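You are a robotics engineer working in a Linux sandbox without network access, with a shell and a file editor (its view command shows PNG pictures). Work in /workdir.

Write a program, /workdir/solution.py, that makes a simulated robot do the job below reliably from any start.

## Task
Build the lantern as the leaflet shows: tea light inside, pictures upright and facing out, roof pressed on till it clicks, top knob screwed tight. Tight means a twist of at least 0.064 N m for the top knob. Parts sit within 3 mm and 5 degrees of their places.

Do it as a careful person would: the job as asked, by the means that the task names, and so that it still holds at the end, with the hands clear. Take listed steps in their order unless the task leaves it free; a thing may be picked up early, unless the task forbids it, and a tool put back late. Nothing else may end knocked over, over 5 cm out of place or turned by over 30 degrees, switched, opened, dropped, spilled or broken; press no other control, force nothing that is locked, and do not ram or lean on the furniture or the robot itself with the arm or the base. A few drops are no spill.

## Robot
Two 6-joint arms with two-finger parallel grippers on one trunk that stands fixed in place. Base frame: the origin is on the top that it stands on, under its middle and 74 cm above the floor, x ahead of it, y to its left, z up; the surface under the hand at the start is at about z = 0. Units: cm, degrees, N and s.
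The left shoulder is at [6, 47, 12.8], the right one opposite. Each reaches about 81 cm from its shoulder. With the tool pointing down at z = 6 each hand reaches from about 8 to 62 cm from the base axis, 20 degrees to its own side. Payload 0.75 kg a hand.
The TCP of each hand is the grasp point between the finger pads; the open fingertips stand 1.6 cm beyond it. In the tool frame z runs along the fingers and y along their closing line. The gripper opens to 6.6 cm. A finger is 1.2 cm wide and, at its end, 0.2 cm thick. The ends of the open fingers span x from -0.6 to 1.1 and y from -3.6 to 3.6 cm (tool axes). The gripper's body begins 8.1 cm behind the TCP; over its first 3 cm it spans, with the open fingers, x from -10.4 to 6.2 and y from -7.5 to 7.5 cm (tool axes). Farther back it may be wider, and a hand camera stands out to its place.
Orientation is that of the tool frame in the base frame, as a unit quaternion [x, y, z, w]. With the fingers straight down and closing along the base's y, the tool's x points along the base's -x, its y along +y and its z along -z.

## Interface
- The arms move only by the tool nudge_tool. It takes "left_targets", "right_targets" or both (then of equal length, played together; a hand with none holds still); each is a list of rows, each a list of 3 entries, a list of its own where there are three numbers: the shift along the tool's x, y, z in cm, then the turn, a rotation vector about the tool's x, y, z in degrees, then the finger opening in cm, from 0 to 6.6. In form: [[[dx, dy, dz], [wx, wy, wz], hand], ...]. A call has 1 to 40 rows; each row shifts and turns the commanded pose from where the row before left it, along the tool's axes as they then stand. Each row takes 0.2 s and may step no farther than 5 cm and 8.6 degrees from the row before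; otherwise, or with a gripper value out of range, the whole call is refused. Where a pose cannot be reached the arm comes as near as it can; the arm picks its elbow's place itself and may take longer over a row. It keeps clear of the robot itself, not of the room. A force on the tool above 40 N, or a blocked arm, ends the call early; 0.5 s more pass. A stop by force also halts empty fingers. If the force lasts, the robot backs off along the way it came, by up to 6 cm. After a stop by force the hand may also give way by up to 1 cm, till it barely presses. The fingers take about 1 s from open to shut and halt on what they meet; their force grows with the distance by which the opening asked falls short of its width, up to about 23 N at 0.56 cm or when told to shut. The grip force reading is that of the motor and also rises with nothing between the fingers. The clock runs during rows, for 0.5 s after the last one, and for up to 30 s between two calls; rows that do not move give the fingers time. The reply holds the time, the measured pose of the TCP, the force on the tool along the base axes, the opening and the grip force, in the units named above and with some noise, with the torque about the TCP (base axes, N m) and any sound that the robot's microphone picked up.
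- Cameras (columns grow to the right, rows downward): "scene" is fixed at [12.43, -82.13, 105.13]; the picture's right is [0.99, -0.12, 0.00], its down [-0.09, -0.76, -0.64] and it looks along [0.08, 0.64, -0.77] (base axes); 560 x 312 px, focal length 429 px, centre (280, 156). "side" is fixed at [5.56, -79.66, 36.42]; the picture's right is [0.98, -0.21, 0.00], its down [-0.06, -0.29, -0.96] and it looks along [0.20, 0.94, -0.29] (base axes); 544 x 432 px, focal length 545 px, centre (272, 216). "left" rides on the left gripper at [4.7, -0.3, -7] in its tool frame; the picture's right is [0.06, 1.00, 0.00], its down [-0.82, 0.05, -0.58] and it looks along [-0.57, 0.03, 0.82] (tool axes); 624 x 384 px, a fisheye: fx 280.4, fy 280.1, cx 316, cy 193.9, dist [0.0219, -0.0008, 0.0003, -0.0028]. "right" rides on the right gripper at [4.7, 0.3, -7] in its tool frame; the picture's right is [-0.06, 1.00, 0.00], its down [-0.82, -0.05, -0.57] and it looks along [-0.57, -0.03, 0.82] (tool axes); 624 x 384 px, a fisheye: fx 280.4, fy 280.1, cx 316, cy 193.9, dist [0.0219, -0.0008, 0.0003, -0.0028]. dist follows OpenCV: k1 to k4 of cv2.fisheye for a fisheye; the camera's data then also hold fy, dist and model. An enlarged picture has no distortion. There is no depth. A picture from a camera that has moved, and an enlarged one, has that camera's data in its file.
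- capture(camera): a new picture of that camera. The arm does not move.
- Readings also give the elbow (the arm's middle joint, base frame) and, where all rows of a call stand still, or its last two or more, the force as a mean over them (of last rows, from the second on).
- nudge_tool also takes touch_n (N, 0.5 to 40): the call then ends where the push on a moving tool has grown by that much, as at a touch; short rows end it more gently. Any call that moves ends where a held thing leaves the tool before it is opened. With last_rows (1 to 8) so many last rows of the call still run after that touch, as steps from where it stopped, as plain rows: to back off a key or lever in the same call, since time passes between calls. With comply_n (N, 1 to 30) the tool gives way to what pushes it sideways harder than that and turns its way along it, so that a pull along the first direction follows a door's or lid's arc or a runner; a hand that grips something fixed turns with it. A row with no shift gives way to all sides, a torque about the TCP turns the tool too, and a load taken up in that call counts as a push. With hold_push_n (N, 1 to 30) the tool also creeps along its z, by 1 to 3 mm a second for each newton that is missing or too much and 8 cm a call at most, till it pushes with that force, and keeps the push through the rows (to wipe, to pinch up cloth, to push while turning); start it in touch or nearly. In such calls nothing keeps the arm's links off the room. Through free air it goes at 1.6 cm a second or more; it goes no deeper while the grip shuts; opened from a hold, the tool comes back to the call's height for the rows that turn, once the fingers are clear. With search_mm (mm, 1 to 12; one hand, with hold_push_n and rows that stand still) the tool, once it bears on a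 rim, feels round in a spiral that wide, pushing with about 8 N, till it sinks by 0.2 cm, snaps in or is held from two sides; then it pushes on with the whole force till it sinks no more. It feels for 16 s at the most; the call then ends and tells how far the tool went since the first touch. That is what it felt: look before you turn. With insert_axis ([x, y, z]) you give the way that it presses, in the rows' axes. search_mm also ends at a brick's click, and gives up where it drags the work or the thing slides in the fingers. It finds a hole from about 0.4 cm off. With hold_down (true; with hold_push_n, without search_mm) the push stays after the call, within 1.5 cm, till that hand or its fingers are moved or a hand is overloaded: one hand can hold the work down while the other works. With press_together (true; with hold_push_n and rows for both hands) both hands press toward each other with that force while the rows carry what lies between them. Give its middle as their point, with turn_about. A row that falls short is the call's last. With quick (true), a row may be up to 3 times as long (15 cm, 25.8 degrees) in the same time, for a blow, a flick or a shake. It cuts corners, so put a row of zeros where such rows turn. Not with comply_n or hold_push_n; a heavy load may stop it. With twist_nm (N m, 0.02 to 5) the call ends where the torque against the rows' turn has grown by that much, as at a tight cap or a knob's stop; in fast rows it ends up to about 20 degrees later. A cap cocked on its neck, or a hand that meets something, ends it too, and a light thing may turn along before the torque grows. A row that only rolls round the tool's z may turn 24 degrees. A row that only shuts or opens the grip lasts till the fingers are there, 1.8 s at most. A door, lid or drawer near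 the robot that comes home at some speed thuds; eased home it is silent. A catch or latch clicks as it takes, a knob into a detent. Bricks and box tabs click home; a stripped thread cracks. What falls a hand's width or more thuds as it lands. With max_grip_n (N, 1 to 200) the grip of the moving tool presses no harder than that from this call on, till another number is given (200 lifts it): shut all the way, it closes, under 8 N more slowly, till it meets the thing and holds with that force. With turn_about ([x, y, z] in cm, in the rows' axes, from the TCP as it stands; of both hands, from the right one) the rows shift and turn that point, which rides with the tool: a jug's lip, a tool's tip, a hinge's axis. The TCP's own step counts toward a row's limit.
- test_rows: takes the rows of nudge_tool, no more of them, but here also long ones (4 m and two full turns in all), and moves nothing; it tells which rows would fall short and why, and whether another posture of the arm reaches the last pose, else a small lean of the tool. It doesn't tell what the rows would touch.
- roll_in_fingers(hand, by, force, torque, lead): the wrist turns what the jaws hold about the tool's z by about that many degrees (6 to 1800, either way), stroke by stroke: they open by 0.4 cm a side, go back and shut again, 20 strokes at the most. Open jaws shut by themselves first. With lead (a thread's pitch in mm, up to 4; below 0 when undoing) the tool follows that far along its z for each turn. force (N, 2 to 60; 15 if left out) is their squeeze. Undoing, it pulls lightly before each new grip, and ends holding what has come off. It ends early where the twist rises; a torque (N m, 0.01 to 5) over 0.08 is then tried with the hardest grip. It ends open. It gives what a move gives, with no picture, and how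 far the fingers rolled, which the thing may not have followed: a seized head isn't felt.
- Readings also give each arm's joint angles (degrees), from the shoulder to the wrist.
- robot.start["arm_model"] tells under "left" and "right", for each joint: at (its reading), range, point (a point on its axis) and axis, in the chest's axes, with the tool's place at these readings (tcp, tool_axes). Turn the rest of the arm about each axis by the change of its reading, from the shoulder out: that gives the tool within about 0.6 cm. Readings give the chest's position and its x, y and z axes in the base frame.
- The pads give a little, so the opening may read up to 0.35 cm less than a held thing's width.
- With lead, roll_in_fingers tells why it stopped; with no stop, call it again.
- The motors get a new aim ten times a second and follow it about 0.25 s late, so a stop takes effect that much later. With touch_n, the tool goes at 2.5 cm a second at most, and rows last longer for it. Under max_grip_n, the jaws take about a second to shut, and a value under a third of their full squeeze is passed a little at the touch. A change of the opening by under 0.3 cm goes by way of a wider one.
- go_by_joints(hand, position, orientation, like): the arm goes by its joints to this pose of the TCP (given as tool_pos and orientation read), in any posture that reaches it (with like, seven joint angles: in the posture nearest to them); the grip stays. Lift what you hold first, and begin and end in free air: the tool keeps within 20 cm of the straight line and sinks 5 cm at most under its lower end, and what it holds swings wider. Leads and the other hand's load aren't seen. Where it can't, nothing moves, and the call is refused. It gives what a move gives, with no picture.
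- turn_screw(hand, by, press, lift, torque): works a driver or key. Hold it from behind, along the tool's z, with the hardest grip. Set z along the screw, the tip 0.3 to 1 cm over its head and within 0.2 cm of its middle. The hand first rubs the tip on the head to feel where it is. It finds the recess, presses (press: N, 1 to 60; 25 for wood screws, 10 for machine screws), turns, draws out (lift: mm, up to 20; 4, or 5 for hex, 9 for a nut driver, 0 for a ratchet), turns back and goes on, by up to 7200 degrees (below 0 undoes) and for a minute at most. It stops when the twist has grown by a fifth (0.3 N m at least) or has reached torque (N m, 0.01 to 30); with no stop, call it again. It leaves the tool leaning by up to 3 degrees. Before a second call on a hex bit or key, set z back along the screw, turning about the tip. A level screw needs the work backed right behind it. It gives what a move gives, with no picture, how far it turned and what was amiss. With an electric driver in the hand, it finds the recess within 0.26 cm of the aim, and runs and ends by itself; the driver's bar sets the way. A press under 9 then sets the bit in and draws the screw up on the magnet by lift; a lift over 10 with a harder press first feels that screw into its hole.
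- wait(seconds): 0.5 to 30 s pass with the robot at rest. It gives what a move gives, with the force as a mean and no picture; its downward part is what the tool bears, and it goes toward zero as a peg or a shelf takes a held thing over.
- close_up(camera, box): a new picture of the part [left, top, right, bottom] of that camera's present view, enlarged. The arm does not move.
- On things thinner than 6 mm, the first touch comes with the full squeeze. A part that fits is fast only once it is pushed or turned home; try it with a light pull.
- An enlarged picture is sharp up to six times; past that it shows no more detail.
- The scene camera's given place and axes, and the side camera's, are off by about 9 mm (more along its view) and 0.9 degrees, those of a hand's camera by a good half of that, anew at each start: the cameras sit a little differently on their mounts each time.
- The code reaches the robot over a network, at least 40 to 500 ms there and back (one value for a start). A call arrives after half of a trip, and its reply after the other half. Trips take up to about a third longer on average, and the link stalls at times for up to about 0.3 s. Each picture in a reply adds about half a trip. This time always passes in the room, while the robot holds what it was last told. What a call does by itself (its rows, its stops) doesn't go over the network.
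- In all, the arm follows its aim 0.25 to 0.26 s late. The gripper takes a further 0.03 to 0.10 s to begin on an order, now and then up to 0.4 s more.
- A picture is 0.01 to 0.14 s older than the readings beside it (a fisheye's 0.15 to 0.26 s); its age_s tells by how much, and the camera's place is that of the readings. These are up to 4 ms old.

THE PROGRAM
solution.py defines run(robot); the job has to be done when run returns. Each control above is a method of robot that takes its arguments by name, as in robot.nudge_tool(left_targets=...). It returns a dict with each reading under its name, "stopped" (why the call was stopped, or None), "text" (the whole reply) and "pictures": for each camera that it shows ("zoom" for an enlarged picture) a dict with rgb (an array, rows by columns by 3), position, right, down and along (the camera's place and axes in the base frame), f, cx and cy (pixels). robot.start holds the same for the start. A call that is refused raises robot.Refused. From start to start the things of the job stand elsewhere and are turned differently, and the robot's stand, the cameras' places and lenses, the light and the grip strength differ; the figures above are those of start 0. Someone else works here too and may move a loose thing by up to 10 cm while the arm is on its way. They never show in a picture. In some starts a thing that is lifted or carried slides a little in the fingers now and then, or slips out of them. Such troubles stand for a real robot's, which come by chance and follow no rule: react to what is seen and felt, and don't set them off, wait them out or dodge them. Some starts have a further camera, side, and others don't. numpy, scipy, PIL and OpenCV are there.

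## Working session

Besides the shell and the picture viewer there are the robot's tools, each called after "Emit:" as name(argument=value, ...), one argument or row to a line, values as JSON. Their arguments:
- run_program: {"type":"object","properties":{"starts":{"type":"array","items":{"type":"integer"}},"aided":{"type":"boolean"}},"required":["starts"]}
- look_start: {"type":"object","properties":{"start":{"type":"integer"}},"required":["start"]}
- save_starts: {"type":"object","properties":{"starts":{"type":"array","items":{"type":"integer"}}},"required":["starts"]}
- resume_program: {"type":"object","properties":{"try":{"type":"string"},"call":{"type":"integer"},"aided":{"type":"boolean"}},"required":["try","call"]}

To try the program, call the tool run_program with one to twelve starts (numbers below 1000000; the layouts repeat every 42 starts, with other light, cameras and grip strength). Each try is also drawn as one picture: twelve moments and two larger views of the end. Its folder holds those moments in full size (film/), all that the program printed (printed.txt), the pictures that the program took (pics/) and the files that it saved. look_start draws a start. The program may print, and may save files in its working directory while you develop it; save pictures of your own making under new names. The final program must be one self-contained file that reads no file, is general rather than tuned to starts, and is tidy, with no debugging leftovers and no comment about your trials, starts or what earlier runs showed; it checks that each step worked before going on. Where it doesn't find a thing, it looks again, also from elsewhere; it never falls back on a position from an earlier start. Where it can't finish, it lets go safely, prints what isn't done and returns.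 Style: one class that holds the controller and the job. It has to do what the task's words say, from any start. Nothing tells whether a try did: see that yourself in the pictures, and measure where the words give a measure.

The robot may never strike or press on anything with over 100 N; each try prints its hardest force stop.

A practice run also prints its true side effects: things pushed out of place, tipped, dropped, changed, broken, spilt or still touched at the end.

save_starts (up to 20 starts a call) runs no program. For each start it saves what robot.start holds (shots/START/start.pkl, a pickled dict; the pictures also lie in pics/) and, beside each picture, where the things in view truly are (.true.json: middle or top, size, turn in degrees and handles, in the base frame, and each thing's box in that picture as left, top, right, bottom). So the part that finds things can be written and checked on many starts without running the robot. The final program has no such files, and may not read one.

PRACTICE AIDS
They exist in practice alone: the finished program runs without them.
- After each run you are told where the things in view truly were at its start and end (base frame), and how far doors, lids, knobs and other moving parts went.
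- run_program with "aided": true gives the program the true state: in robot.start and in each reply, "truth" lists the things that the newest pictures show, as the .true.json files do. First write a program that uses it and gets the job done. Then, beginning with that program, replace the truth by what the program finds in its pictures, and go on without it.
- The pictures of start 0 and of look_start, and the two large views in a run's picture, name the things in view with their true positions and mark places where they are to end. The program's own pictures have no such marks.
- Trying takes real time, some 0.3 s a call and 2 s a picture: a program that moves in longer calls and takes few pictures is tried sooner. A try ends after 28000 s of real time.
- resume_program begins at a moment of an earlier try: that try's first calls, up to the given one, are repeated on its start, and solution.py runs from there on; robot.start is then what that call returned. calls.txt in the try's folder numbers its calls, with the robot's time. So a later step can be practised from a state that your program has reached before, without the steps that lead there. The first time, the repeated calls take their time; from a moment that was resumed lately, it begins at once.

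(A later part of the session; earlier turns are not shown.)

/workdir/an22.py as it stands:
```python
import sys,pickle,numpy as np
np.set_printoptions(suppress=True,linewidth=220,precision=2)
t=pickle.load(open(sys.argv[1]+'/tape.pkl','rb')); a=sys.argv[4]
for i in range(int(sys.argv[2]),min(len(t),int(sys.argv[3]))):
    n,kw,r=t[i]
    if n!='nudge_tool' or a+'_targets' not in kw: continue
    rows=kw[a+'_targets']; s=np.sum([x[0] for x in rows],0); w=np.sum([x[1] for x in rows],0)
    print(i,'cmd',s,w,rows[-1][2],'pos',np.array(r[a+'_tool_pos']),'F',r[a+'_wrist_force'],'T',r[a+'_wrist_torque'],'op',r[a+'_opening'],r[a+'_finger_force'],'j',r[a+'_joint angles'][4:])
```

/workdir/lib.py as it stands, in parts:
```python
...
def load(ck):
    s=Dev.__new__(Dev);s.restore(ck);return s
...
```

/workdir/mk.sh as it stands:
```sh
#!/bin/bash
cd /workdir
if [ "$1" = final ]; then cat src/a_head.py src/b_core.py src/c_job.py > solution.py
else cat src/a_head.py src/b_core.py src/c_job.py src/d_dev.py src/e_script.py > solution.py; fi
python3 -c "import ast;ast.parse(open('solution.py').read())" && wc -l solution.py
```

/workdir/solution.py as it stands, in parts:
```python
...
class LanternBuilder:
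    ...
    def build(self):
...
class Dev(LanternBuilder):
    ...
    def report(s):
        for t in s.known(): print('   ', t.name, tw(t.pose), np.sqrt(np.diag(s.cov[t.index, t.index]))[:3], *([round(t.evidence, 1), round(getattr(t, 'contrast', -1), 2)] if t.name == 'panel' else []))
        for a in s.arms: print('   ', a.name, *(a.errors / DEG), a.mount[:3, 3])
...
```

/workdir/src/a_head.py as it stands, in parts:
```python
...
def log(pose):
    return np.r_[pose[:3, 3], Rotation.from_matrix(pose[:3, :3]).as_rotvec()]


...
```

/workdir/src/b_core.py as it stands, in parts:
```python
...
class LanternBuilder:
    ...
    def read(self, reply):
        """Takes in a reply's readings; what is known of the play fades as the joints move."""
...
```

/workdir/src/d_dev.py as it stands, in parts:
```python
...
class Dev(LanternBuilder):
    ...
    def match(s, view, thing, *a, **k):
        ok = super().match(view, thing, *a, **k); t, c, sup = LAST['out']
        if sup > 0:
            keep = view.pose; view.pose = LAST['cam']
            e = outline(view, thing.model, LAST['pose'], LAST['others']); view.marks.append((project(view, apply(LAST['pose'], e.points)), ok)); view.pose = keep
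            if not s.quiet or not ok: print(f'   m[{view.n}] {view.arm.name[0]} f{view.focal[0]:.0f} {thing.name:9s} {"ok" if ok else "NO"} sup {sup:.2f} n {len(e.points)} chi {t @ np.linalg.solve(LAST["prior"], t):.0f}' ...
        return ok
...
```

```bash
cd /workdir && cat > src/e_script.py <<'E'
RESUME = None
def script(s):
    s.build(); s.report()
E
./mk.sh; grep -c INJECT solution.py; for s in 52 53 54 55; do echo "== $s"; grep -E "INJECT|^Setback|heard|WIDE|tight True|thread left 0\.[12]" runs/035_start$s/log.txt | cut -c1-90 | tr '\n' '|' | cut -c1-700; echo; done
```

```text
1594 solution.py
0
== 52
Setback: inject height 1.2|## INJECT tea light|## INJECT panel|Setback: the panel left the fingers|   WIDE panel|   WIDE panel|## INJECT roof|   WIDE roof|  [366] nudge_tool: None heard: snap|## INJECT top knob|   thread left 0.25|   thread left 0.17|     twists 12 14 13 16 20 24 tips [0.01 0.   4.75] tight True|   thread left 0.17|

== 53
Setback: inject height 1.2|## INJECT tea light|   WIDE frame|## INJECT panel|Setback: the panel left the fingers|## INJECT roof|   WIDE roof|  [361] nudge_tool: None heard: snap|## INJECT top knob|  [488] nudge_tool: None heard: pop|  [499] nudge_tool: None heard: snap|   thread left 0.28|   thread left 0.2|     twists 0 -1 -2 5 1 10 10 5 7 9 11 11 13 13 10 13 10 14 22 tips [-0.03 -0.04  5.04] ti|   thread left 0.2|

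== 54
Setback: inject height 1.2|## INJECT tea light|## INJECT panel|Setback: the panel left the fingers|## INJECT roof|   WIDE roof|  [369] nudge_tool: None heard: snap|## INJECT top knob|   thread left 0.27|   thread left 0.18|     twists 13 13 15 18 22 tips [-0.09 -0.02  4.96] tight True|   thread left 0.19|

== 55
Setback: inject height 3.7|## INJECT tea light|Setback: the tea light left the fingers|## INJECT panel|Setback: the panel left the fingers|   WIDE panel|   WIDE panel|## INJECT roof|Setback: the roof left the fingers|  [403] nudge_tool: None heard: snap|## INJECT top knob|Setback: the top knob left the fingers|   thread left 0.27|   thread left 0.18|     twists 13 tips [ 0.01 -0.12  5.13] tight True|   thread left 0.19|
```

```bash
cd /workdir && cat > an26.py <<'E'
import sys,pickle,numpy as np
for d in sys.argv[1:]:
    t=pickle.load(open(d+'/tape.pkl','rb')); F=[]
    for n,(name,kw,r) in enumerate(t):
        if name!='nudge_tool': continue
        for h in('left','right'): F.append((np.linalg.norm(r[h+'_wrist_force']),n,h[0],h+'_targets' in kw))
    F.sort(reverse=True); print(d[5:],[(round(f),n,h,int(m)) for f,n,h,m in F[:3]], 'line_ups',open(d+'/log.txt').read().count('line_up\n'))
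E
python3 an26.py runs/034_* runs/035_*
```

```text
034_start19 [(22, 336, 'l', 1), (19, 335, 'l', 1), (19, 275, 'r', 1)] line_ups 7
034_start31 [(24, 380, 'l', 1), (21, 83, 'l', 1), (21, 379, 'l', 1)] line_ups 7
034_start42 [(21, 335, 'l', 1), (19, 334, 'l', 1), (18, 649, 'r', 1)] line_ups 7
034_start43 [(25, 330, 'l', 1), (21, 329, 'l', 1), (19, 328, 'l', 1)] line_ups 7
034_start44 [(22, 326, 'l', 1), (20, 207, 'r', 1), (19, 263, 'r', 1)] line_ups 7
034_start45 [(24, 329, 'l', 1), (21, 261, 'r', 1), (20, 262, 'r', 1)] line_ups 7
034_start46 [(22, 324, 'l', 1), (20, 323, 'l', 1), (18, 356, 'r', 1)] line_ups 7
034_start47 [(20, 344, 'l', 1), (18, 342, 'l', 1), (16, 341, 'l', 1)] line_ups 7
034_start48 [(23, 335, 'l', 1), (19, 333, 'l', 1), (18, 332, 'l', 1)] line_ups 7
034_start49 [(22, 330, 'l', 1), (19, 329, 'l', 1), (19, 218, 'r', 1)] line_ups 7
034_start50 [(22, 50, 'r', 1), (21, 324, 'l', 1), (21, 51, 'r', 1)] line_ups 7
034_start51 [(21, 372, 'l', 1), (18, 254, 'r', 1), (17, 257, 'r', 1)] line_ups 10
035_start52 [(21, 370, 'l', 1), (19, 369, 'l', 1), (19, 141, 'l', 1)] line_ups 7
035_start53 [(20, 364, 'l', 1), (18, 363, 'l', 1), (17, 160, 'l', 1)] line_ups 7
035_start54 [(23, 377, 'l', 1), (19, 375, 'l', 1), (18, 376, 'l', 1)] line_ups 7
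035_start55 [(22, 408, 'l', 1), (19, 407, 'l', 1), (18, 406, 'l', 1)] line_ups 7
```

```bash
cd /workdir && cat > an27.py <<'E'
import sys,re,pickle,numpy as np
for d in sys.argv[1:]:
    L=open(d+'/log.txt').read().split('\n'); t=None
    for i,l in enumerate(L):
        m=re.match(r'  \[(\d+)\] \w+: .*heard:.*pop',l)
        if m:
            n=int(m[1]); t=t or pickle.load(open(d+'/tape.pkl','rb')); ctx=[x for x in L[:i] if x.startswith('## ')][-1]
            h='left' if 'left_targets' in t[n][1] else 'right'
            print(d[5:],n,ctx[3:22],ctx.split('lag')[-1][:22] if 'lag' in ctx else '','Fz',[t[k][2][h+'_wrist_force'][2] for k in range(n-4,n+1) if t[k][0]=='nudge_tool'],'F',t[n-1][2].get(h+'_wrist_force'),'Tz',[t[k][2][h+'_wrist_torque'][2] for k in range(n-2,n+1) if t[k][0]=='nudge_tool'],'grip',t[n][1].get(h+'_targets',[[0,0,'-']])[-1][2])
E
python3 an27.py runs/03[1-5]_*; ls -d runs/03[1-5]_* | wc -l; python3 an22.py runs/033_start30 676 690 left | cut -c1-200; python3 an22.py runs/033_start30 676 690 right | cut -c1-200
```

```text
031_start14 608 [592] stroke knob [  [-0.08 -0.03  0.34] Fz [1.4, 7.1, 7.3, 0.8, 4.6] F [-3.0, 6.8, 0.8] Tz [0.03, 0.0, 0.05] grip 0.0
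031_start19 836 [831] stroke knob [  [-0.01  0.06 -0.2 ] Fz [5.7, 5.7, 6.0, 7.7, 8.2] F [0.2, -2.0, 7.7] Tz [0.05, 0.07, 0.07] grip 0.0
032_start19 599 [580] stroke knob [  [-0.15 -0.08  0.56] Fz [9.0, 7.4, 4.2, 5.9, 6.5] F [0.3, -1.6, 5.9] Tz [0.01, 0.06, 0.08] grip 0.0
032_start26 400 [389] line_up  Fz [0.9, 2.7, 3.1, 4.5, 2.5] F [-0.4, 0.7, 4.5] Tz [-0.01, -0.01, -0.01] grip 0.0
032_start27 396 [375] line_up  Fz [5.3, 6.7, 10.7, 9.7, 10.7] F [0.2, -1.6, 9.7] Tz [0.02, 0.04, 0.04] grip 0.0
033_start26 365 [354] line_up  Fz [4.0, 3.6, 3.4, 0.6, 3.3] F [-2.8, 3.3, 0.6] Tz [-0.02, 0.0, -0.02] grip 0.0
033_start30 687 [681] stroke knob [  [0.09 0.23 1.87] Fz [1.5, -0.3, 0.1, 0.2, 0.3] F [-0.8, -3.5, 0.2] Tz [0.1, 0.16, 0.34] grip 0.0
033_start31 426 [409] line_up  Fz [0.6, 2.8, 4.3, 4.1, 5.1] F [4.2, 5.2, 4.1] Tz [0.02, 0.0, 0.01] grip 0.0
033_start36 418 [395] line_up  Fz [11.5, 15.1, 15.5, 14.6, 14.2] F [1.0, -2.6, 14.6] Tz [0.04, 0.05, 0.06] grip 0.0
035_start53 488 [480] stroke knob [  [-0.05  0.29  0.03] Fz [6.6, 5.6, 8.4, 8.9, 5.9] F [1.6, -3.1, 8.9] Tz [0.03, 0.02, 0.03] grip 0.0
48
676 cmd [ 0.01 -0.06 -0.5 ] [0.21 0.29 0.13] 4 pos [19.54  4.79 16.05] F [-2.0, 3.4, -3.2] T [-0.25, -0.12, -0.01] op 3.97 0.1 j [-2.2, 84.3, 135.0]
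677 cmd [-0.   -0.02 -0.5 ] [0.12 0.31 0.12] 4 pos [19.47  4.74 16.15] F [0.0, -0.5, -4.1] T [0.03, -0.07, 0.03] op 3.97 0.0 j [-2.0, 84.4, 134.9]
678 cmd [-0.05 -0.02  0.31] [0.25 0.24 0.1 ] 4 pos [19.56  4.6  16.14] F [1.6, -8.7, 1.1] T [0.26, 0.02, -0.01] op 3.97 0.1 j [-2.0, 84.0, 134.8]
679 cmd [-0.03  0.03  0.31] [-0.    0.    0.05] 4 pos [19.65  4.56 16.  ] F [3.5, -11.0, 2.5] T [0.27, -0.02, -0.01] op 3.97 0.1 j [-2.0, 83.4, 134.2]
680 cmd [-0.03  0.04  0.22] [-0.04 -0.02 -0.09] 4 pos [19.6   4.62 15.7 ] F [2.3, -11.1, 1.9] T [0.22, 0.03, 0.01] op 3.97 0.1 j [-2.0, 82.8, 134.4]
681 cmd [-0.06  0.07  0.2 ] [-0.09 -0.12 -0.14] 4 pos [19.61  4.72 15.45] F [3.0, -12.2, 0.1] T [0.24, -0.03, -0.02] op 3.97 0.0 j [-2.0, 82.4, 134.4]
682 cmd [0 0 0] [0 0 0] 0.0 pos [19.6   4.74 15.46] F [2.4, -9.2, 0.3] T [0.11, -0.06, -0.03] op 2.48 33.4 j [-2.0, 82.4, 134.6]
683 cmd [0. 0. 0.] [ 0.  -0.   1.5] 0.0 pos [19.58  4.75 15.46] F [2.1, -10.6, 1.5] T [0.1, -0.08, 0.13] op 2.48 33.1 j [-1.9, 82.4, 134.0]
684 cmd [0. 0. 0.] [-0.   0.   1.5] 0.0 pos [19.59  4.76 15.46] F [1.4, -6.6, -0.3] T [0.08, -0.05, 0.14] op 2.48 33.2 j [-1.8, 82.4, 132.1]
685 cmd [0. 0. 0.] [-0.   0.   1.5] 0.0 pos [19.58  4.8  15.46] F [1.1, -6.9, 0.1] T [0.05, -0.07, 0.1] op 2.48 33.1 j [-1.7, 82.4, 130.8]
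686 cmd [0. 0. 0.] [-0.   0.   1.5] 0.0 pos [19.58  4.81 15.47] F [-0.8, -3.5, 0.2] T [-0.32, 0.08, 0.16] op 2.48 33.1 j [-1.7, 82.4, 129.8]
687 cmd [0. 0. 0.] [-0.   0.   1.5] 0.0 pos [19.55  4.81 15.48] F [-1.0, 0.5, 0.3] T [-0.33, 0.0, 0.34] op 2.48 33.0 j [-1.8, 82.4, 129.3]
688 cmd [0 0 0] [0 0 0] 4 pos [19.56  4.81 15.5 ] F [0.8, -3.7, -0.7] T [0.03, -0.1, -0.05] op 4.0 0.1 j [-1.8, 82.4, 127.2]
689 cmd [-0.29  0.23 -1.21] [  0.74  -0.43 -31.39] 4 pos [19.64  5.37 16.36] F [0.0, -0.3, -4.8] T [-0.28, 0.01, -0.01] op 4.0 0.0 j [-2.8, 84.2, 158.6]
```

```bash
cd /workdir && ls && cat mk.sh && wc -l src/*.py && ls runs | tail -20
```

```text
an1.py
an10.py
an11.py
an12.py
an13.py
an14.py
an15.py
an16.py
an17.py
an18.py
an19.py
an2.py
an20.py
an21.py
an22.py
an23.py
an24.py
an25.py
an26.py
an27.py
an3.py
an4.py
an5.py
an6.py
an7.py
an8.py
an9.py
base.py
ed.py
est_sum.py
geo.py
kin.py
lib.py
mk.sh
ovs.py
pics
plot.py
runs
sheet.py
shots
solution.py
src
src_bak1
src_bak2
src_bak3
src_bak4
src_bak5
start0
summ.sh
t_est.py
t_frame.py
t_pic.py
t_plan.py
t_rack.py
t_slide.py
t_spot.py
t_sup.py
t_survey.py
tmp
variants.py
vis0.py
#!/bin/bash
cd /workdir
if [ "$1" = final ]; then cat src/a_head.py src/b_core.py src/c_job.py > solution.py
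else cat src/a_head.py src/b_core.py src/c_job.py src/d_dev.py src/e_script.py > solution.py; fi
python3 -c "import ast;ast.parse(open('solution.py').read())" && wc -l solution.py
  455 src/a_head.py
  496 src/b_core.py
  522 src/c_job.py
  118 src/d_dev.py
    3 src/e_script.py
 1594 total
033_start36
033_start37
033_start38
033_start39
034_start19
034_start31
034_start42
034_start43
034_start44
034_start45
034_start46
034_start47
034_start48
034_start49
034_start50
034_start51
035_start52
035_start53
035_start54
035_start55
```

```bash
cd /workdir && cat src/a_head.py
```

```text
"""Builds the lantern: tea light, four picture panels, roof and top knob.

The arms' readings are too coarse for the grooves, so one Kalman filter holds the joint errors,
the camera mounts and the pose of every part, and is fed by fitting solid models of the parts to
the edges in the pictures. One hand works while the other one's camera watches from the side.
Lengths are in cm, poses are 4 x 4 matrices, twists are (shift, rotation vector in radians).
"""
import re
from itertools import permutations, product
from types import SimpleNamespace as Record

import cv2
import numpy as np
from numpy.linalg import inv, norm
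from scipy.spatial import ConvexHull
from scipy.spatial.transform import Rotation

DEG = np.pi / 180


# ---------------------------------------------------------------- poses and arm kinematics

def exp(twist):
    pose = np.eye(4)
    pose[:3, :3] = cv2.Rodrigues(np.array(twist[3:], float))[0]
    pose[:3, 3] = twist[:3]
    return pose


def log(pose):
    return np.r_[pose[:3, 3], Rotation.from_matrix(pose[:3, :3]).as_rotvec()]


def shift(x=0.0, y=0.0, z=0.0):
    return exp([x, y, z, 0, 0, 0])


def turn(x=0.0, y=0.0, z=0.0):
    return exp([0, 0, 0, x * DEG, y * DEG, z * DEG])


def rigid(position, rotation):
    return exp(np.r_[position, rotation.as_rotvec()])


def apply(pose, points):
    return points @ pose[:3, :3].T + pose[:3, 3]


def adjoint(pose):
    """Matrix that takes a twist in the pose's own axes to the axes that the pose is given in."""
    axes = pose[:3, :3]
    return np.block([[axes, np.cross(pose[:3, 3], axes.T).T], [np.zeros((3, 3)), axes]])


def downward(yaw, lean=0.0):
    """Tool pointing down, its camera facing yaw; lean swings the fingers the way it faces."""
    return turn(z=yaw) @ turn(y=180 - lean)


def forward(arm, angles):
    """Tool pose, the twist of each joint (as columns) and a point on each joint's axis."""
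    pose, points, axes = np.eye(4), np.empty((6, 3)), np.empty((6, 3))
    for i, (point, axis) in enumerate(zip(arm.points, arm.axes)):
        points[i], axes[i] = apply(pose, point), pose[:3, :3] @ axis
        joint = np.eye(4)
        joint[:3, :3] = cv2.Rodrigues(axis * (angles[i] - arm.zero[i]))[0]
        joint[:3, 3] = point - joint[:3, :3] @ point
        pose = pose @ joint
    return pose @ arm.tool, np.r_[np.cross(points, axes).T, axes.T], points


def inverse(arm, goal, angles):
    """Joint angles next to the given ones that put the tool at goal, or None."""
    weights = np.array([1, 1, 1, 20, 20, 20.0])
    for _ in range(20):
        pose, twists, _ = forward(arm, angles)
        back = inv(pose)
        error = log(back @ goal) * weights
        if norm(error) < 2e-3:
            return angles
        slope = adjoint(back) @ twists * weights[:, None]
        step = np.linalg.solve(slope.T @ slope + 0.01 * np.eye(6), slope.T @ error)
        angles = angles + np.clip(step, -0.5, 0.5)
    return None


def levers(arm, angles):
    """How hard the hand's weight pulls at each joint; about 1 at the shoulder."""
    pose, twists, _ = forward(arm, angles)
    x, y, _ = apply(pose, np.array([0, 0, -8.0]))
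    return twists.T @ [0, 0, -1, -y, x, 0] / 30


# ---------------------------------------------------------------- solid models of the parts

BLACK, GREY, ORANGE, WHITE, RED, BRASS, BENCH = range(7)
UNKNOWN, HIDDEN = -1, -2


def box(x, y, z):
    return np.array(list(product(x, y, z)), float)


def square(*levels):
    return np.concatenate([box((-half, half), (-half, half), [z]) for half, z in levels])


def lathe(*levels, sides=24):
    angles = np.arange(sides) * 2 * np.pi / sides
    return np.array([[r * np.cos(a), r * np.sin(a), z] for r, z in levels for a in angles])


def rim(x, y, z, count=24):
    """Points along a level rectangle."""
    points = lathe((1, 0), sides=count)
    return points / np.abs(points).max(1, keepdims=True) * [x, y, 0] + [0, 0, z]


def model(*solids, probes=(), yaws=(0,), turned=False, fewest=8):
    """A part made of convex (corners, colour) solids, with sample points along its edges.

    probes are (colour, points) by which the part is spotted on the bench at any of the yaws.
    A turned part is round, so that no picture tells its yaw. A fit needs the fewest edge points in view.
    """
    planes, samples = [], []
    for corners, _ in solids:
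        hull = ConvexHull(corners)
        faces = hull.equations
        face = (np.abs(faces[:, None] - faces).max(2) < 1e-5).argmax(1)
        planes.append(faces[np.unique(face)])
        for i, neighbours in enumerate(hull.neighbors):
            for opposite, j in enumerate(neighbours):
                if j > i and face[i] != face[j]:
                    a, b = corners[np.delete(hull.simplices[i], opposite)]
                    length = norm(b - a)
                    count = int(np.ceil(4 * np.sqrt(length)))
                    samples += [np.r_[a + (k + 0.5) / count * (b - a), (b - a) / length,
                                      faces[i, :3], faces[j, :3]] for k in range(count)]
    points, runs, front, back = np.split(np.array(samples), 4, axis=1)
    corners = np.concatenate([corners for corners, _ in solids])
    middle = (corners.min(0) + corners.max(0)) / 2
    return Record(planes=np.concatenate(planes), first=np.cumsum([0] + [len(p) for p in planes[:-1]]),
                  colours=np.array([colour for _, colour in solids]), points=points, runs=runs,
                  front=front, back=back, middle=middle, radius=norm(corners - middle, axis=1).max(),
                  corners=corners, probes=probes, yaws=yaws, turned=turned, fewest=fewest)


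FLOOR, POST_TOP, GROOVE = 1.78, 9.8, 3.83
PANEL_HEIGHT = 7.9
QUARTERS = (0, 90, 180, 270)
POST = (((3.47, 4.4), (3.47, 4.4)), ((4.04, 4.4), (3.04, 3.47)),
        ((3.04, 3.47), (4.04, 4.4)), ((3.04, 3.62), (3.04, 3.62)))
LANTERN = square((4.4, 0.39), (4.4, POST_TOP))
# The frame is modelled as one with the fixed nest that it stands in.
FRAME = model((square((6.19, 0), (6.19, 0.39)), GREY),
              *[(apply(turn(z=yaw), box((4.47, 4.97), (-4.97, 4.97), (0.39, 1.15))), GREY) for yaw in QUARTERS],
              (square((4.4, 0.39), (4.4, FLOOR)), BLACK), (lathe((2.27, FLOOR), (2.27, 2.25)), BLACK),
              *[(box(x, y, (FLOOR, POST_TOP)) * [a, b, 1], BLACK)
                for x, y in POST for a in (1, -1) for b in (1, -1)],
              probes=((BLACK, np.r_[rim(1, 1, FLOOR, 8), rim(3.3, 3.3, FLOOR)]),
                      (GREY, rim(5.5, 5.5, 0.4)), (BENCH, rim(7.2, 7.2, 0))),
              yaws=range(-45, 45, 15), fewest=45)
PANEL = model((box((-0.15, 0.15), (-3.4, 3.4), (0, PANEL_HEIGHT)), WHITE))
RAILS = [(box((-1.98, 1.98), (-8.93, 8.93), (0, 0.4)), ORANGE)] + [
    (box(x, (-8.55, 8.55), (0.4, 2.1)), ORANGE) for x in ((-0.7, -0.2), (0.2, 0.7))]
SLOTS = [shift(0, y, 0.4) for y in (-5, 5)]
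RACK = model(*RAILS)
FULL_RACK = model(*RAILS, *[(apply(slot, PANEL.corners), WHITE) for slot in SLOTS],
                  probes=((ORANGE, box((-1, 0, 1), np.linspace(-8, 8, 9), [0.6])),
                          (BENCH, np.r_[rim(3.2, 10.2, 0), box((-1, 0, 1), (-10, 10), [0])])),
                  yaws=range(-90, 90, 10))
FACE = box([0], np.linspace(-2.6, 2.6, 14), np.linspace(2.8, 7, 11))
LIGHT = model((lathe((1.85, 0), (1.85, 1.76)), WHITE),
              (lathe((0.27, 1.76), (0.53, 2.54), (0.34, 3.32), (0.03, 4), sides=12), BRASS),
              probes=((WHITE, lathe((1.2, 1.3), sides=12)), (BENCH, lathe((3.3, 0.9), sides=16))), turned=True)
ROOF = model((square((4.9, 0), (4.9, 0.9)), RED), (square((4.74, 0.9), (1.48, 2.79)), RED),
             (square((1.48, 2.79), (1.48, 4.5)), RED), (lathe((0.36, 4.5), (0.36, 5.5), sides=12), RED),
             probes=((RED, np.r_[rim(1, 1, 2, 8), rim(4.1, 4.1, 0.6)]), (BENCH, rim(6, 6, 0.4))),
             yaws=range(-45, 45, 15))
KNOB = model((lathe((1.29, 0), (1.29, 1.11), (0.45, 1.79)), BRASS),
             (lathe((0.45, 1.79), (0.81, 2.45), (0.6, 3.02), (0.1, 3.4), sides=16), BRASS),
             probes=((BRASS, lathe((0.6, 0.9), sides=8)), (BENCH, lathe((2.7, 0.9), sides=16))), turned=True)
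LEAFLET = model((np.r_[box((0, 19), (-21, 21), [0]), box([13.5], (-21, 21), [26.5])], UNKNOWN),
                probes=((WHITE, box([0.7], np.linspace(-20, 20, 15), [1.4])),
                        (BENCH, box([-1.5], np.linspace(-20, 20, 15), [0])),
                        (BENCH, box([1], (-25, -23, 23, 25), [0]))), yaws=range(-45, 46, 4))
TRUNK = model((lathe((4.8, 0), (4.8, 9), sides=12), HIDDEN),
              (np.r_[lathe((3, 9), sides=12), lathe((3, 70), sides=12) - [15, 0, 0]], HIDDEN))
COLUMN = model((lathe((8, 0), (6, 17), sides=12), HIDDEN))

# The fingers in tool axes, shut: as they are, and padded for masking them out of pictures.
PINCH = np.array([0.35, 0, 1.56])
FINGER = np.r_[box((-0.16, 0.88), (-0.02, 0.01), [1.56]), box((-2.18, 2), (0.56, 2.48), [-4])]
PADDED = np.r_[box((-0.5, 1.15), (-0.15, 0.3), [1.8]), box((-2.8, 2.6), (0.3, 3.2), (-4, -6.3))]
MASKS = {side: model((PADDED * [1, side, 1], HIDDEN)) for side in (1, -1)}
HAND_MASK = model((box((-3, 3), (-7.7, 7.7), (-13, -6.3)), HIDDEN), (box((-10.6, 6.4), (-3, 3), (-22, -6.3)), HIDDEN))
# Spheres (x, y, z, radius) in tool axes that cover a finger and the rest of the hand.
FINGER_BALLS = np.array([[0.35, 0.1, 1.05, 0.55], [0.3, 0.5, -0.3, 0.9], [0.2, 0.9, -2.2, 1.5],
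                         [0, 1.3, -5, 2.2]])
HAND_BALLS = np.array([[0, y, -10.6, 3] for y in (-5, -2.5, 0, 2.5, 5)] + [
    [-7.6, 0, -11, 3.2], [-4, 0, -13, 3], [4.7, 0, -7.6, 1.6], [0, 0, -15, 4], [0, 0, -20, 5]])


def distance(thing, points):
    """Rough signed distance from each point to a placed model."""
    planes = thing.model.planes
    heights = apply(inv(thing.pose), points) @ planes[:, :3].T + planes[:, 3]
    return np.maximum.reduceat(heights, thing.model.first, 1).min(1)


# ---------------------------------------------------------------- pictures

# Ranges of brightness, red against blue and green against both, with the bench as the reference.
PALETTE = np.array([[(-3, -0.45), (-0.3, 0.25), (-0.1, 0.1)],
                    [(-0.5, 0.45), (-0.2, 0.15), (-0.1, 0.1)],
                    [(-1.5, 0.6), (0.9, 3), (-0.25, 0.3)],
                    [(-0.35, 1.2), (-0.15, 0.35), (-0.1, 0.12)],
                    [(-2, 0.6), (0.35, 3), (-1, -0.15)],
                    [(-1.2, 0.8), (0.5, 3), (0.2, 1)],
                    [(-0.7, 0.4), (-0.6, -0.24), (-0.1, 0.1)]], np.float32)
LEEWAY = np.array([0.15, 0.08, 0.06], np.float32)
BENCH_RGB = np.array([95, 118, 145], np.float32)
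GRID = box(np.arange(-15, 62, 0.75), np.arange(-62, 65, 0.75), [0])


def make_view(picture, gain):
    """A picture with its lens, balanced on the bench's blue (by gain where too little shows)."""
    rgb = picture["rgb"].astype(np.float32)
    pixels = rgb[::4, ::4].reshape(-1, 3)
    blue = pixels[(pixels[:, 2] > 1.15 * pixels[:, 0]) & (pixels[:, 2] > 55)]
    if len(blue) > 0.1 * len(pixels):
        gain = BENCH_RGB / np.median(blue, 0)
    smooth = cv2.GaussianBlur(rgb * gain, (0, 0), 0.7)
    red, green, blue = np.log(smooth + 15).transpose(2, 0, 1)
    tones = np.dstack([(red + green + blue) / 3 - np.log(BENCH_RGB + 15).mean(), red - blue,
                       green - (red + blue) / 2])
    axes = Rotation.from_matrix(np.c_[picture["right"], picture["down"], picture["along"]])
    return Record(pose=rigid(picture["position"], axes), smooth=smooth, tones=tones, gain=gain,
                  focal=np.array([picture["f"], picture.get("fy", picture["f"])]),
                  centre=np.array([picture["cx"], picture["cy"]]) - 0.5, maps={},
                  fisheye=picture["dist"] if picture.get("model") == "fisheye" else None,
                  size=np.array(rgb.shape[1::-1]))


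def bend(view, angle):
    return np.polyval(np.r_[view.fisheye[::-1], 1], angle ** 2)


def project(view, points):
    local = (points - view.pose[:3, 3]) @ view.pose[:3, :3]
    flat, depth = local[..., :2], local[..., 2:]
    if view.fisheye is None:
        return view.centre + view.focal * flat / np.maximum(depth, 1e-3)
    radius = norm(flat, axis=-1, keepdims=True) + 1e-9
    angle = np.minimum(np.arctan2(radius, depth), 1.5)
    return view.centre + view.focal * flat * angle * bend(view, angle) / radius


def rays(view, pixels):
    flat = (pixels - view.centre) / view.focal
    radius = norm(flat, axis=1, keepdims=True) + 1e-9
    angle = np.arctan(radius)
    if view.fisheye is not None:
        for _ in range(5):
            angle = radius / bend(view, angle)
    return np.c_[flat / radius * np.sin(angle), np.cos(angle)] @ view.pose[:3, :3].T


def likeness(tones, colour):
    excess = tones - np.clip(tones, PALETTE[colour, :, 0], PALETTE[colour, :, 1])
    return np.exp(-0.5 * ((excess / LEEWAY) ** 2).sum(-1))


def colour_map(view, colour):
    if colour not in view.maps:
        view.maps[colour] = likeness(view.tones, colour)
    return view.maps[colour]


def lookup(image, pixels, outside=0.0):
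    column, row = np.rint(np.moveaxis(pixels, -1, 0)).astype(int)
    inside = (column >= 0) & (row >= 0) & (column < image.shape[1]) & (row < image.shape[0])
    return np.where(inside, image[row * inside, column * inside], outside)


def spot(views, part):
    """(score, pose) of the places on the bench whose colours suit the part, best first."""
    def seen(colour, points):
        pixels = [project(view, points) for view in views]
        shown, bench = (np.max([lookup(colour_map(view, c), at, outside) for view, at in zip(views, pixels)], 0)
                        for c, outside in ((colour, 0.3), (BENCH, 0.0)))
        return shown if colour == BENCH else shown * (1 - bench)

    colour, points = part.probes[0]
    near = GRID[seen(colour, GRID + points.mean(0)) > 0.35]
    scores = np.ones((len(part.yaws), len(near)))
    for score, yaw in zip(scores, part.yaws):
        for colour, points in part.probes:
            alive = score > 0.3
            score[alive] *= seen(colour, near[alive, None] + apply(turn(z=yaw), points)).mean(1)
    found = []
    while scores.size and scores.max() > 0.3 and len(found) < 4:
        i, j = np.unravel_index(scores.argmax(), scores.shape)
        found.append((scores[i, j], shift(*near[j]) @ turn(z=part.yaws[i])))
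        scores[:, norm(near - near[j], axis=1) < part.radius + 1] = 0
    return found


def cast(things, origin, directions):
    """Depth, colour, face normal and index of the thing that each ray meets first."""
    count = len(directions)
    depth, normal = np.full(count, np.inf), np.zeros((count, 3))
    colour, owner = np.full(count, UNKNOWN), np.full(count, -1)
    for index, thing in enumerate(things):
        part = thing.model
        middle = apply(thing.pose, part.middle) - origin
        close = np.flatnonzero((directions @ middle) ** 2 > middle @ middle - part.radius ** 2)
        if not len(close):
            continue
        normals = part.planes[:, :3] @ thing.pose[:3, :3].T
        rate = directions[close] @ normals.T + 1e-12
        reach = -(normals @ (origin - thing.pose[:3, 3]) + part.planes[:, 3]) / rate
        entries = np.where(rate < 0, reach, -np.inf)
        enter = np.maximum.reduceat(entries, part.first, 1)
        leave = np.minimum.reduceat(np.where(rate > 0, reach, np.inf), part.first, 1)
        enter[(enter > leave) | (enter < 0)] = np.inf
        nearest = enter.min(1)
        wins = nearest < depth[close]
        hit = close[wins]
        depth[hit], owner[hit], colour[hit] = nearest[wins], index, part.colours[enter[wins].argmin(1)]
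        normal[hit] = normals[(entries[wins] == nearest[wins, None]).argmax(1)]
    return depth, colour, normal, owner


def outline(view, part, pose, others):
    """The part's visible edge points, their normals in the picture and the colours on both sides."""
    things = [Record(model=part, pose=pose)] + others
    origin = view.pose[:3, 3]
    sight = part.points - apply(inv(pose), origin)
    front, back = (part.front * sight).sum(1) < 0, (part.back * sight).sum(1) < 0
    pixels = project(view, apply(pose, part.points))
    run = project(view, apply(pose, part.points + 0.01 * part.runs)) - pixels
    keep = ((front != back) | (front & ((part.front * part.back).sum(1) < 0.85)))
    keep &= (pixels > 4).all(1) & (pixels < view.size - 5).all(1)
    keep &= norm(run, axis=1) * norm(sight, axis=1) > 0.002 * view.focal[0]
    pixels, run, far = pixels[keep], run[keep], norm(sight[keep], axis=1)
    across = run[:, ::-1] * [-1, 1] / norm(run, axis=1, keepdims=True)
    depth = cast(things, origin, sight[keep] @ pose[:3, :3].T / far[:, None])[0]
    left_depth, left, left_face, left_owner = cast(things, origin, rays(view, pixels - 1.5 * across))
    right_depth, right, right_face, right_owner = cast(things, origin, rays(view, pixels + 1.5 * across))
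    seen = (depth > far - 0.05) & ((left_owner == 0) | (right_owner == 0))
    seen &= (left != HIDDEN) & (right != HIDDEN)
    seen &= (left != right) | ((left_face * right_face).sum(1) < 0.9) | (np.maximum(left_depth, right_depth) > far + 2)
    return Record(points=part.points[keep][seen], across=across[seen], left=left[seen], right=right[seen])


def pixel_slopes(view, part, pose, points):
    """Pixels of a part's points, and how they move with a twist of the part."""
    pixels = project(view, apply(pose, points))
    twists = np.diag([1, 1, 1, 1, 1, not part.turned])
    moved = [project(view, apply(pose @ exp(1e-4 * twist), points)) for twist in twists]
    return pixels, (np.stack(moved, 2) - pixels[..., None]) / 1e-4


def side_likeness(tones, colour, opposite):
    """How well tones suit one side of an edge; an unknown side is bench, or unlike the other side."""
    own = likeness(tones, np.where(colour == UNKNOWN, BENCH, colour)[:, None])
    unlike = 0.6 - 0.3 * likeness(tones, opposite[:, None])
    return np.where((colour == UNKNOWN)[:, None], np.maximum(own, unlike), own)


def edge_peaks(view, edge, pixels, reach):
    """Offsets and weights of the colour steps along each edge point's normal."""
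    gap = 4 if view.fisheye is not None else 6
    steps = np.arange(-2 * reach - gap, 2 * reach + gap + 1) / 2
    x, y = (pixels[:, None] + steps[:, None] * edge.across[:, None]).astype(np.float32).transpose(2, 0, 1)
    tones, smooth = (cv2.remap(image, x, y, cv2.INTER_LINEAR, borderMode=cv2.BORDER_REPLICATE)
                     for image in (view.tones, view.smooth))
    slope = norm(smooth[:, gap + 2:2 - gap] - smooth[:, gap - 2:-2 - gap], axis=2)
    before, after = np.roll(slope, 1, 1), np.roll(slope, -1, 1)
    peak = (slope >= before) & (slope > after)
    peak[:, [0, -1]] = False
    fraction = 0.5 * (before - after) / np.minimum(before - 2 * slope + after, -1e-6)
    left, right = tones[:, :-2 * gap], tones[:, 2 * gap:]
    weight = peak * np.clip((norm(left - right, axis=2) - 0.05) / 0.2, 0, 1) * np.clip(slope / 8, 0, 1)
    weight *= 0.05 + side_likeness(left, edge.left, edge.right)
    weight *= 0.05 + side_likeness(right, edge.right, edge.left)
    return steps[gap:-gap] + 0.5 * np.clip(fraction, -0.5, 0.5), weight


def rough_fit(view, part, pose, others, prior):
    """Twist of the part that best matches the colours, by a grid over what is least certain."""
    twist, root, span = np.zeros(6), np.linalg.cholesky(prior), 3.0
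    while True:
        edge = outline(view, part, pose @ exp(twist), others)
        border = np.flatnonzero(edge.left != edge.right)
        if len(border) < 8:
            return twist
        border = border[::len(border) // 150 + 1]
        pixels, slopes = pixel_slopes(view, part, pose @ exp(twist), edge.points[border])
        _, spread, axes = np.linalg.svd(slopes.reshape(-1, 6) @ root / np.sqrt(len(border)), False)
        if span * spread[0] < 5:
            return twist
        step = max(span * spread[0] / 10, 1.5)
        counts = (np.minimum(span * spread[0], 3 * spread[:3]) / step).astype(int)
        grid = box(*[np.arange(-n, n + 1) * step / s for n, s in zip(counts, spread)])
        tries = grid @ axes[:3] @ root.T
        moved = pixels + np.einsum("nak,tk->tna", slopes, tries)
        score = np.ones(moved.shape[:2])
        for sign, sides, opposites in ((-1, edge.left, edge.right), (1, edge.right, edge.left)):
            beside = moved + sign * (1 + 0.6 * step) * edge.across[border]
            for colour, opposite in set(zip(sides[border], opposites[border])):
                image = colour_map(view, BENCH if colour == UNKNOWN else colour)
                if colour == UNKNOWN:
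                    image = np.maximum(image, 0.6 - 0.3 * colour_map(view, opposite))
                these = (sides[border] == colour) & (opposites[border] == opposite)
                score[:, these] *= lookup(cv2.GaussianBlur(image, (0, 0), 0.4 * step), beside[:, these], 0.4)
        unlikely = (np.linalg.solve(root, (twist + tries).T) ** 2).sum(0)
        twist = twist + tries[(score.mean(1) - 0.004 * unlikely).argmax()]
        span /= 5


def fine_fit(view, part, pose, others, prior, twist):
    """Twist that lays the part's edges on the picture's, its covariance and the share of them found."""
    stiffness = inv(prior)
    far = norm(apply(pose, part.middle) - view.pose[:3, 3])
    blur = max(0.8 * max(1, view.focal[0] / 600) ** 0.5, 0.028 * view.focal[0] / max(far, 10))
    for stage, width in enumerate(blur * np.array([6, 5, 4, 3, 2.5, 2, 1.5, 1.2, 1, 1, 1])):
        if stage % 4 == 0:
            edge = outline(view, part, pose @ exp(twist), others)
        border = edge.left != edge.right
        if border.sum() < part.fewest:
            return twist, prior, 0.0
        pixels, slopes = pixel_slopes(view, part, pose @ exp(twist), edge.points)
        slopes = np.einsum("nak,na->nk", slopes, edge.across)
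        widths = np.minimum(width, blur + 1.5 * np.sqrt((slopes @ prior * slopes).sum(1)))
        offsets, weights = edge_peaks(view, edge, pixels, int(3 * width + 2))
        weights = weights * np.exp(-0.5 * (offsets / widths[:, None]) ** 2)
        total = weights.sum(1) + 1e-9
        found = total / (total + 0.15)
        trust = found * np.where(border, 1, 0.4) / widths ** 2 * min(1, 120 / len(pixels))
        curvature = slopes.T @ (slopes * trust[:, None]) + stiffness
        pull = slopes.T @ (trust * (weights * offsets).sum(1) / total) - stiffness @ twist
        twist = twist + np.linalg.solve(curvature, pull)
    return twist, inv(curvature), found[border].mean() / 0.88


def fit(view, part, pose, others, prior):
    """The better of two fine fits: one begun where the colours suggest, one at the expected pose."""
    start = rough_fit(view, part, pose, others, prior)
    fits = [fine_fit(view, part, pose, others, prior, start)]
    if fits[0][2] < 0.85 and start.any():
        fits.append(fine_fit(view, part, pose, others, prior, np.zeros(6)))
    return max(fits, key=lambda found: found[2] - 0.004 * found[0] @ np.linalg.solve(prior, found[0]))
```

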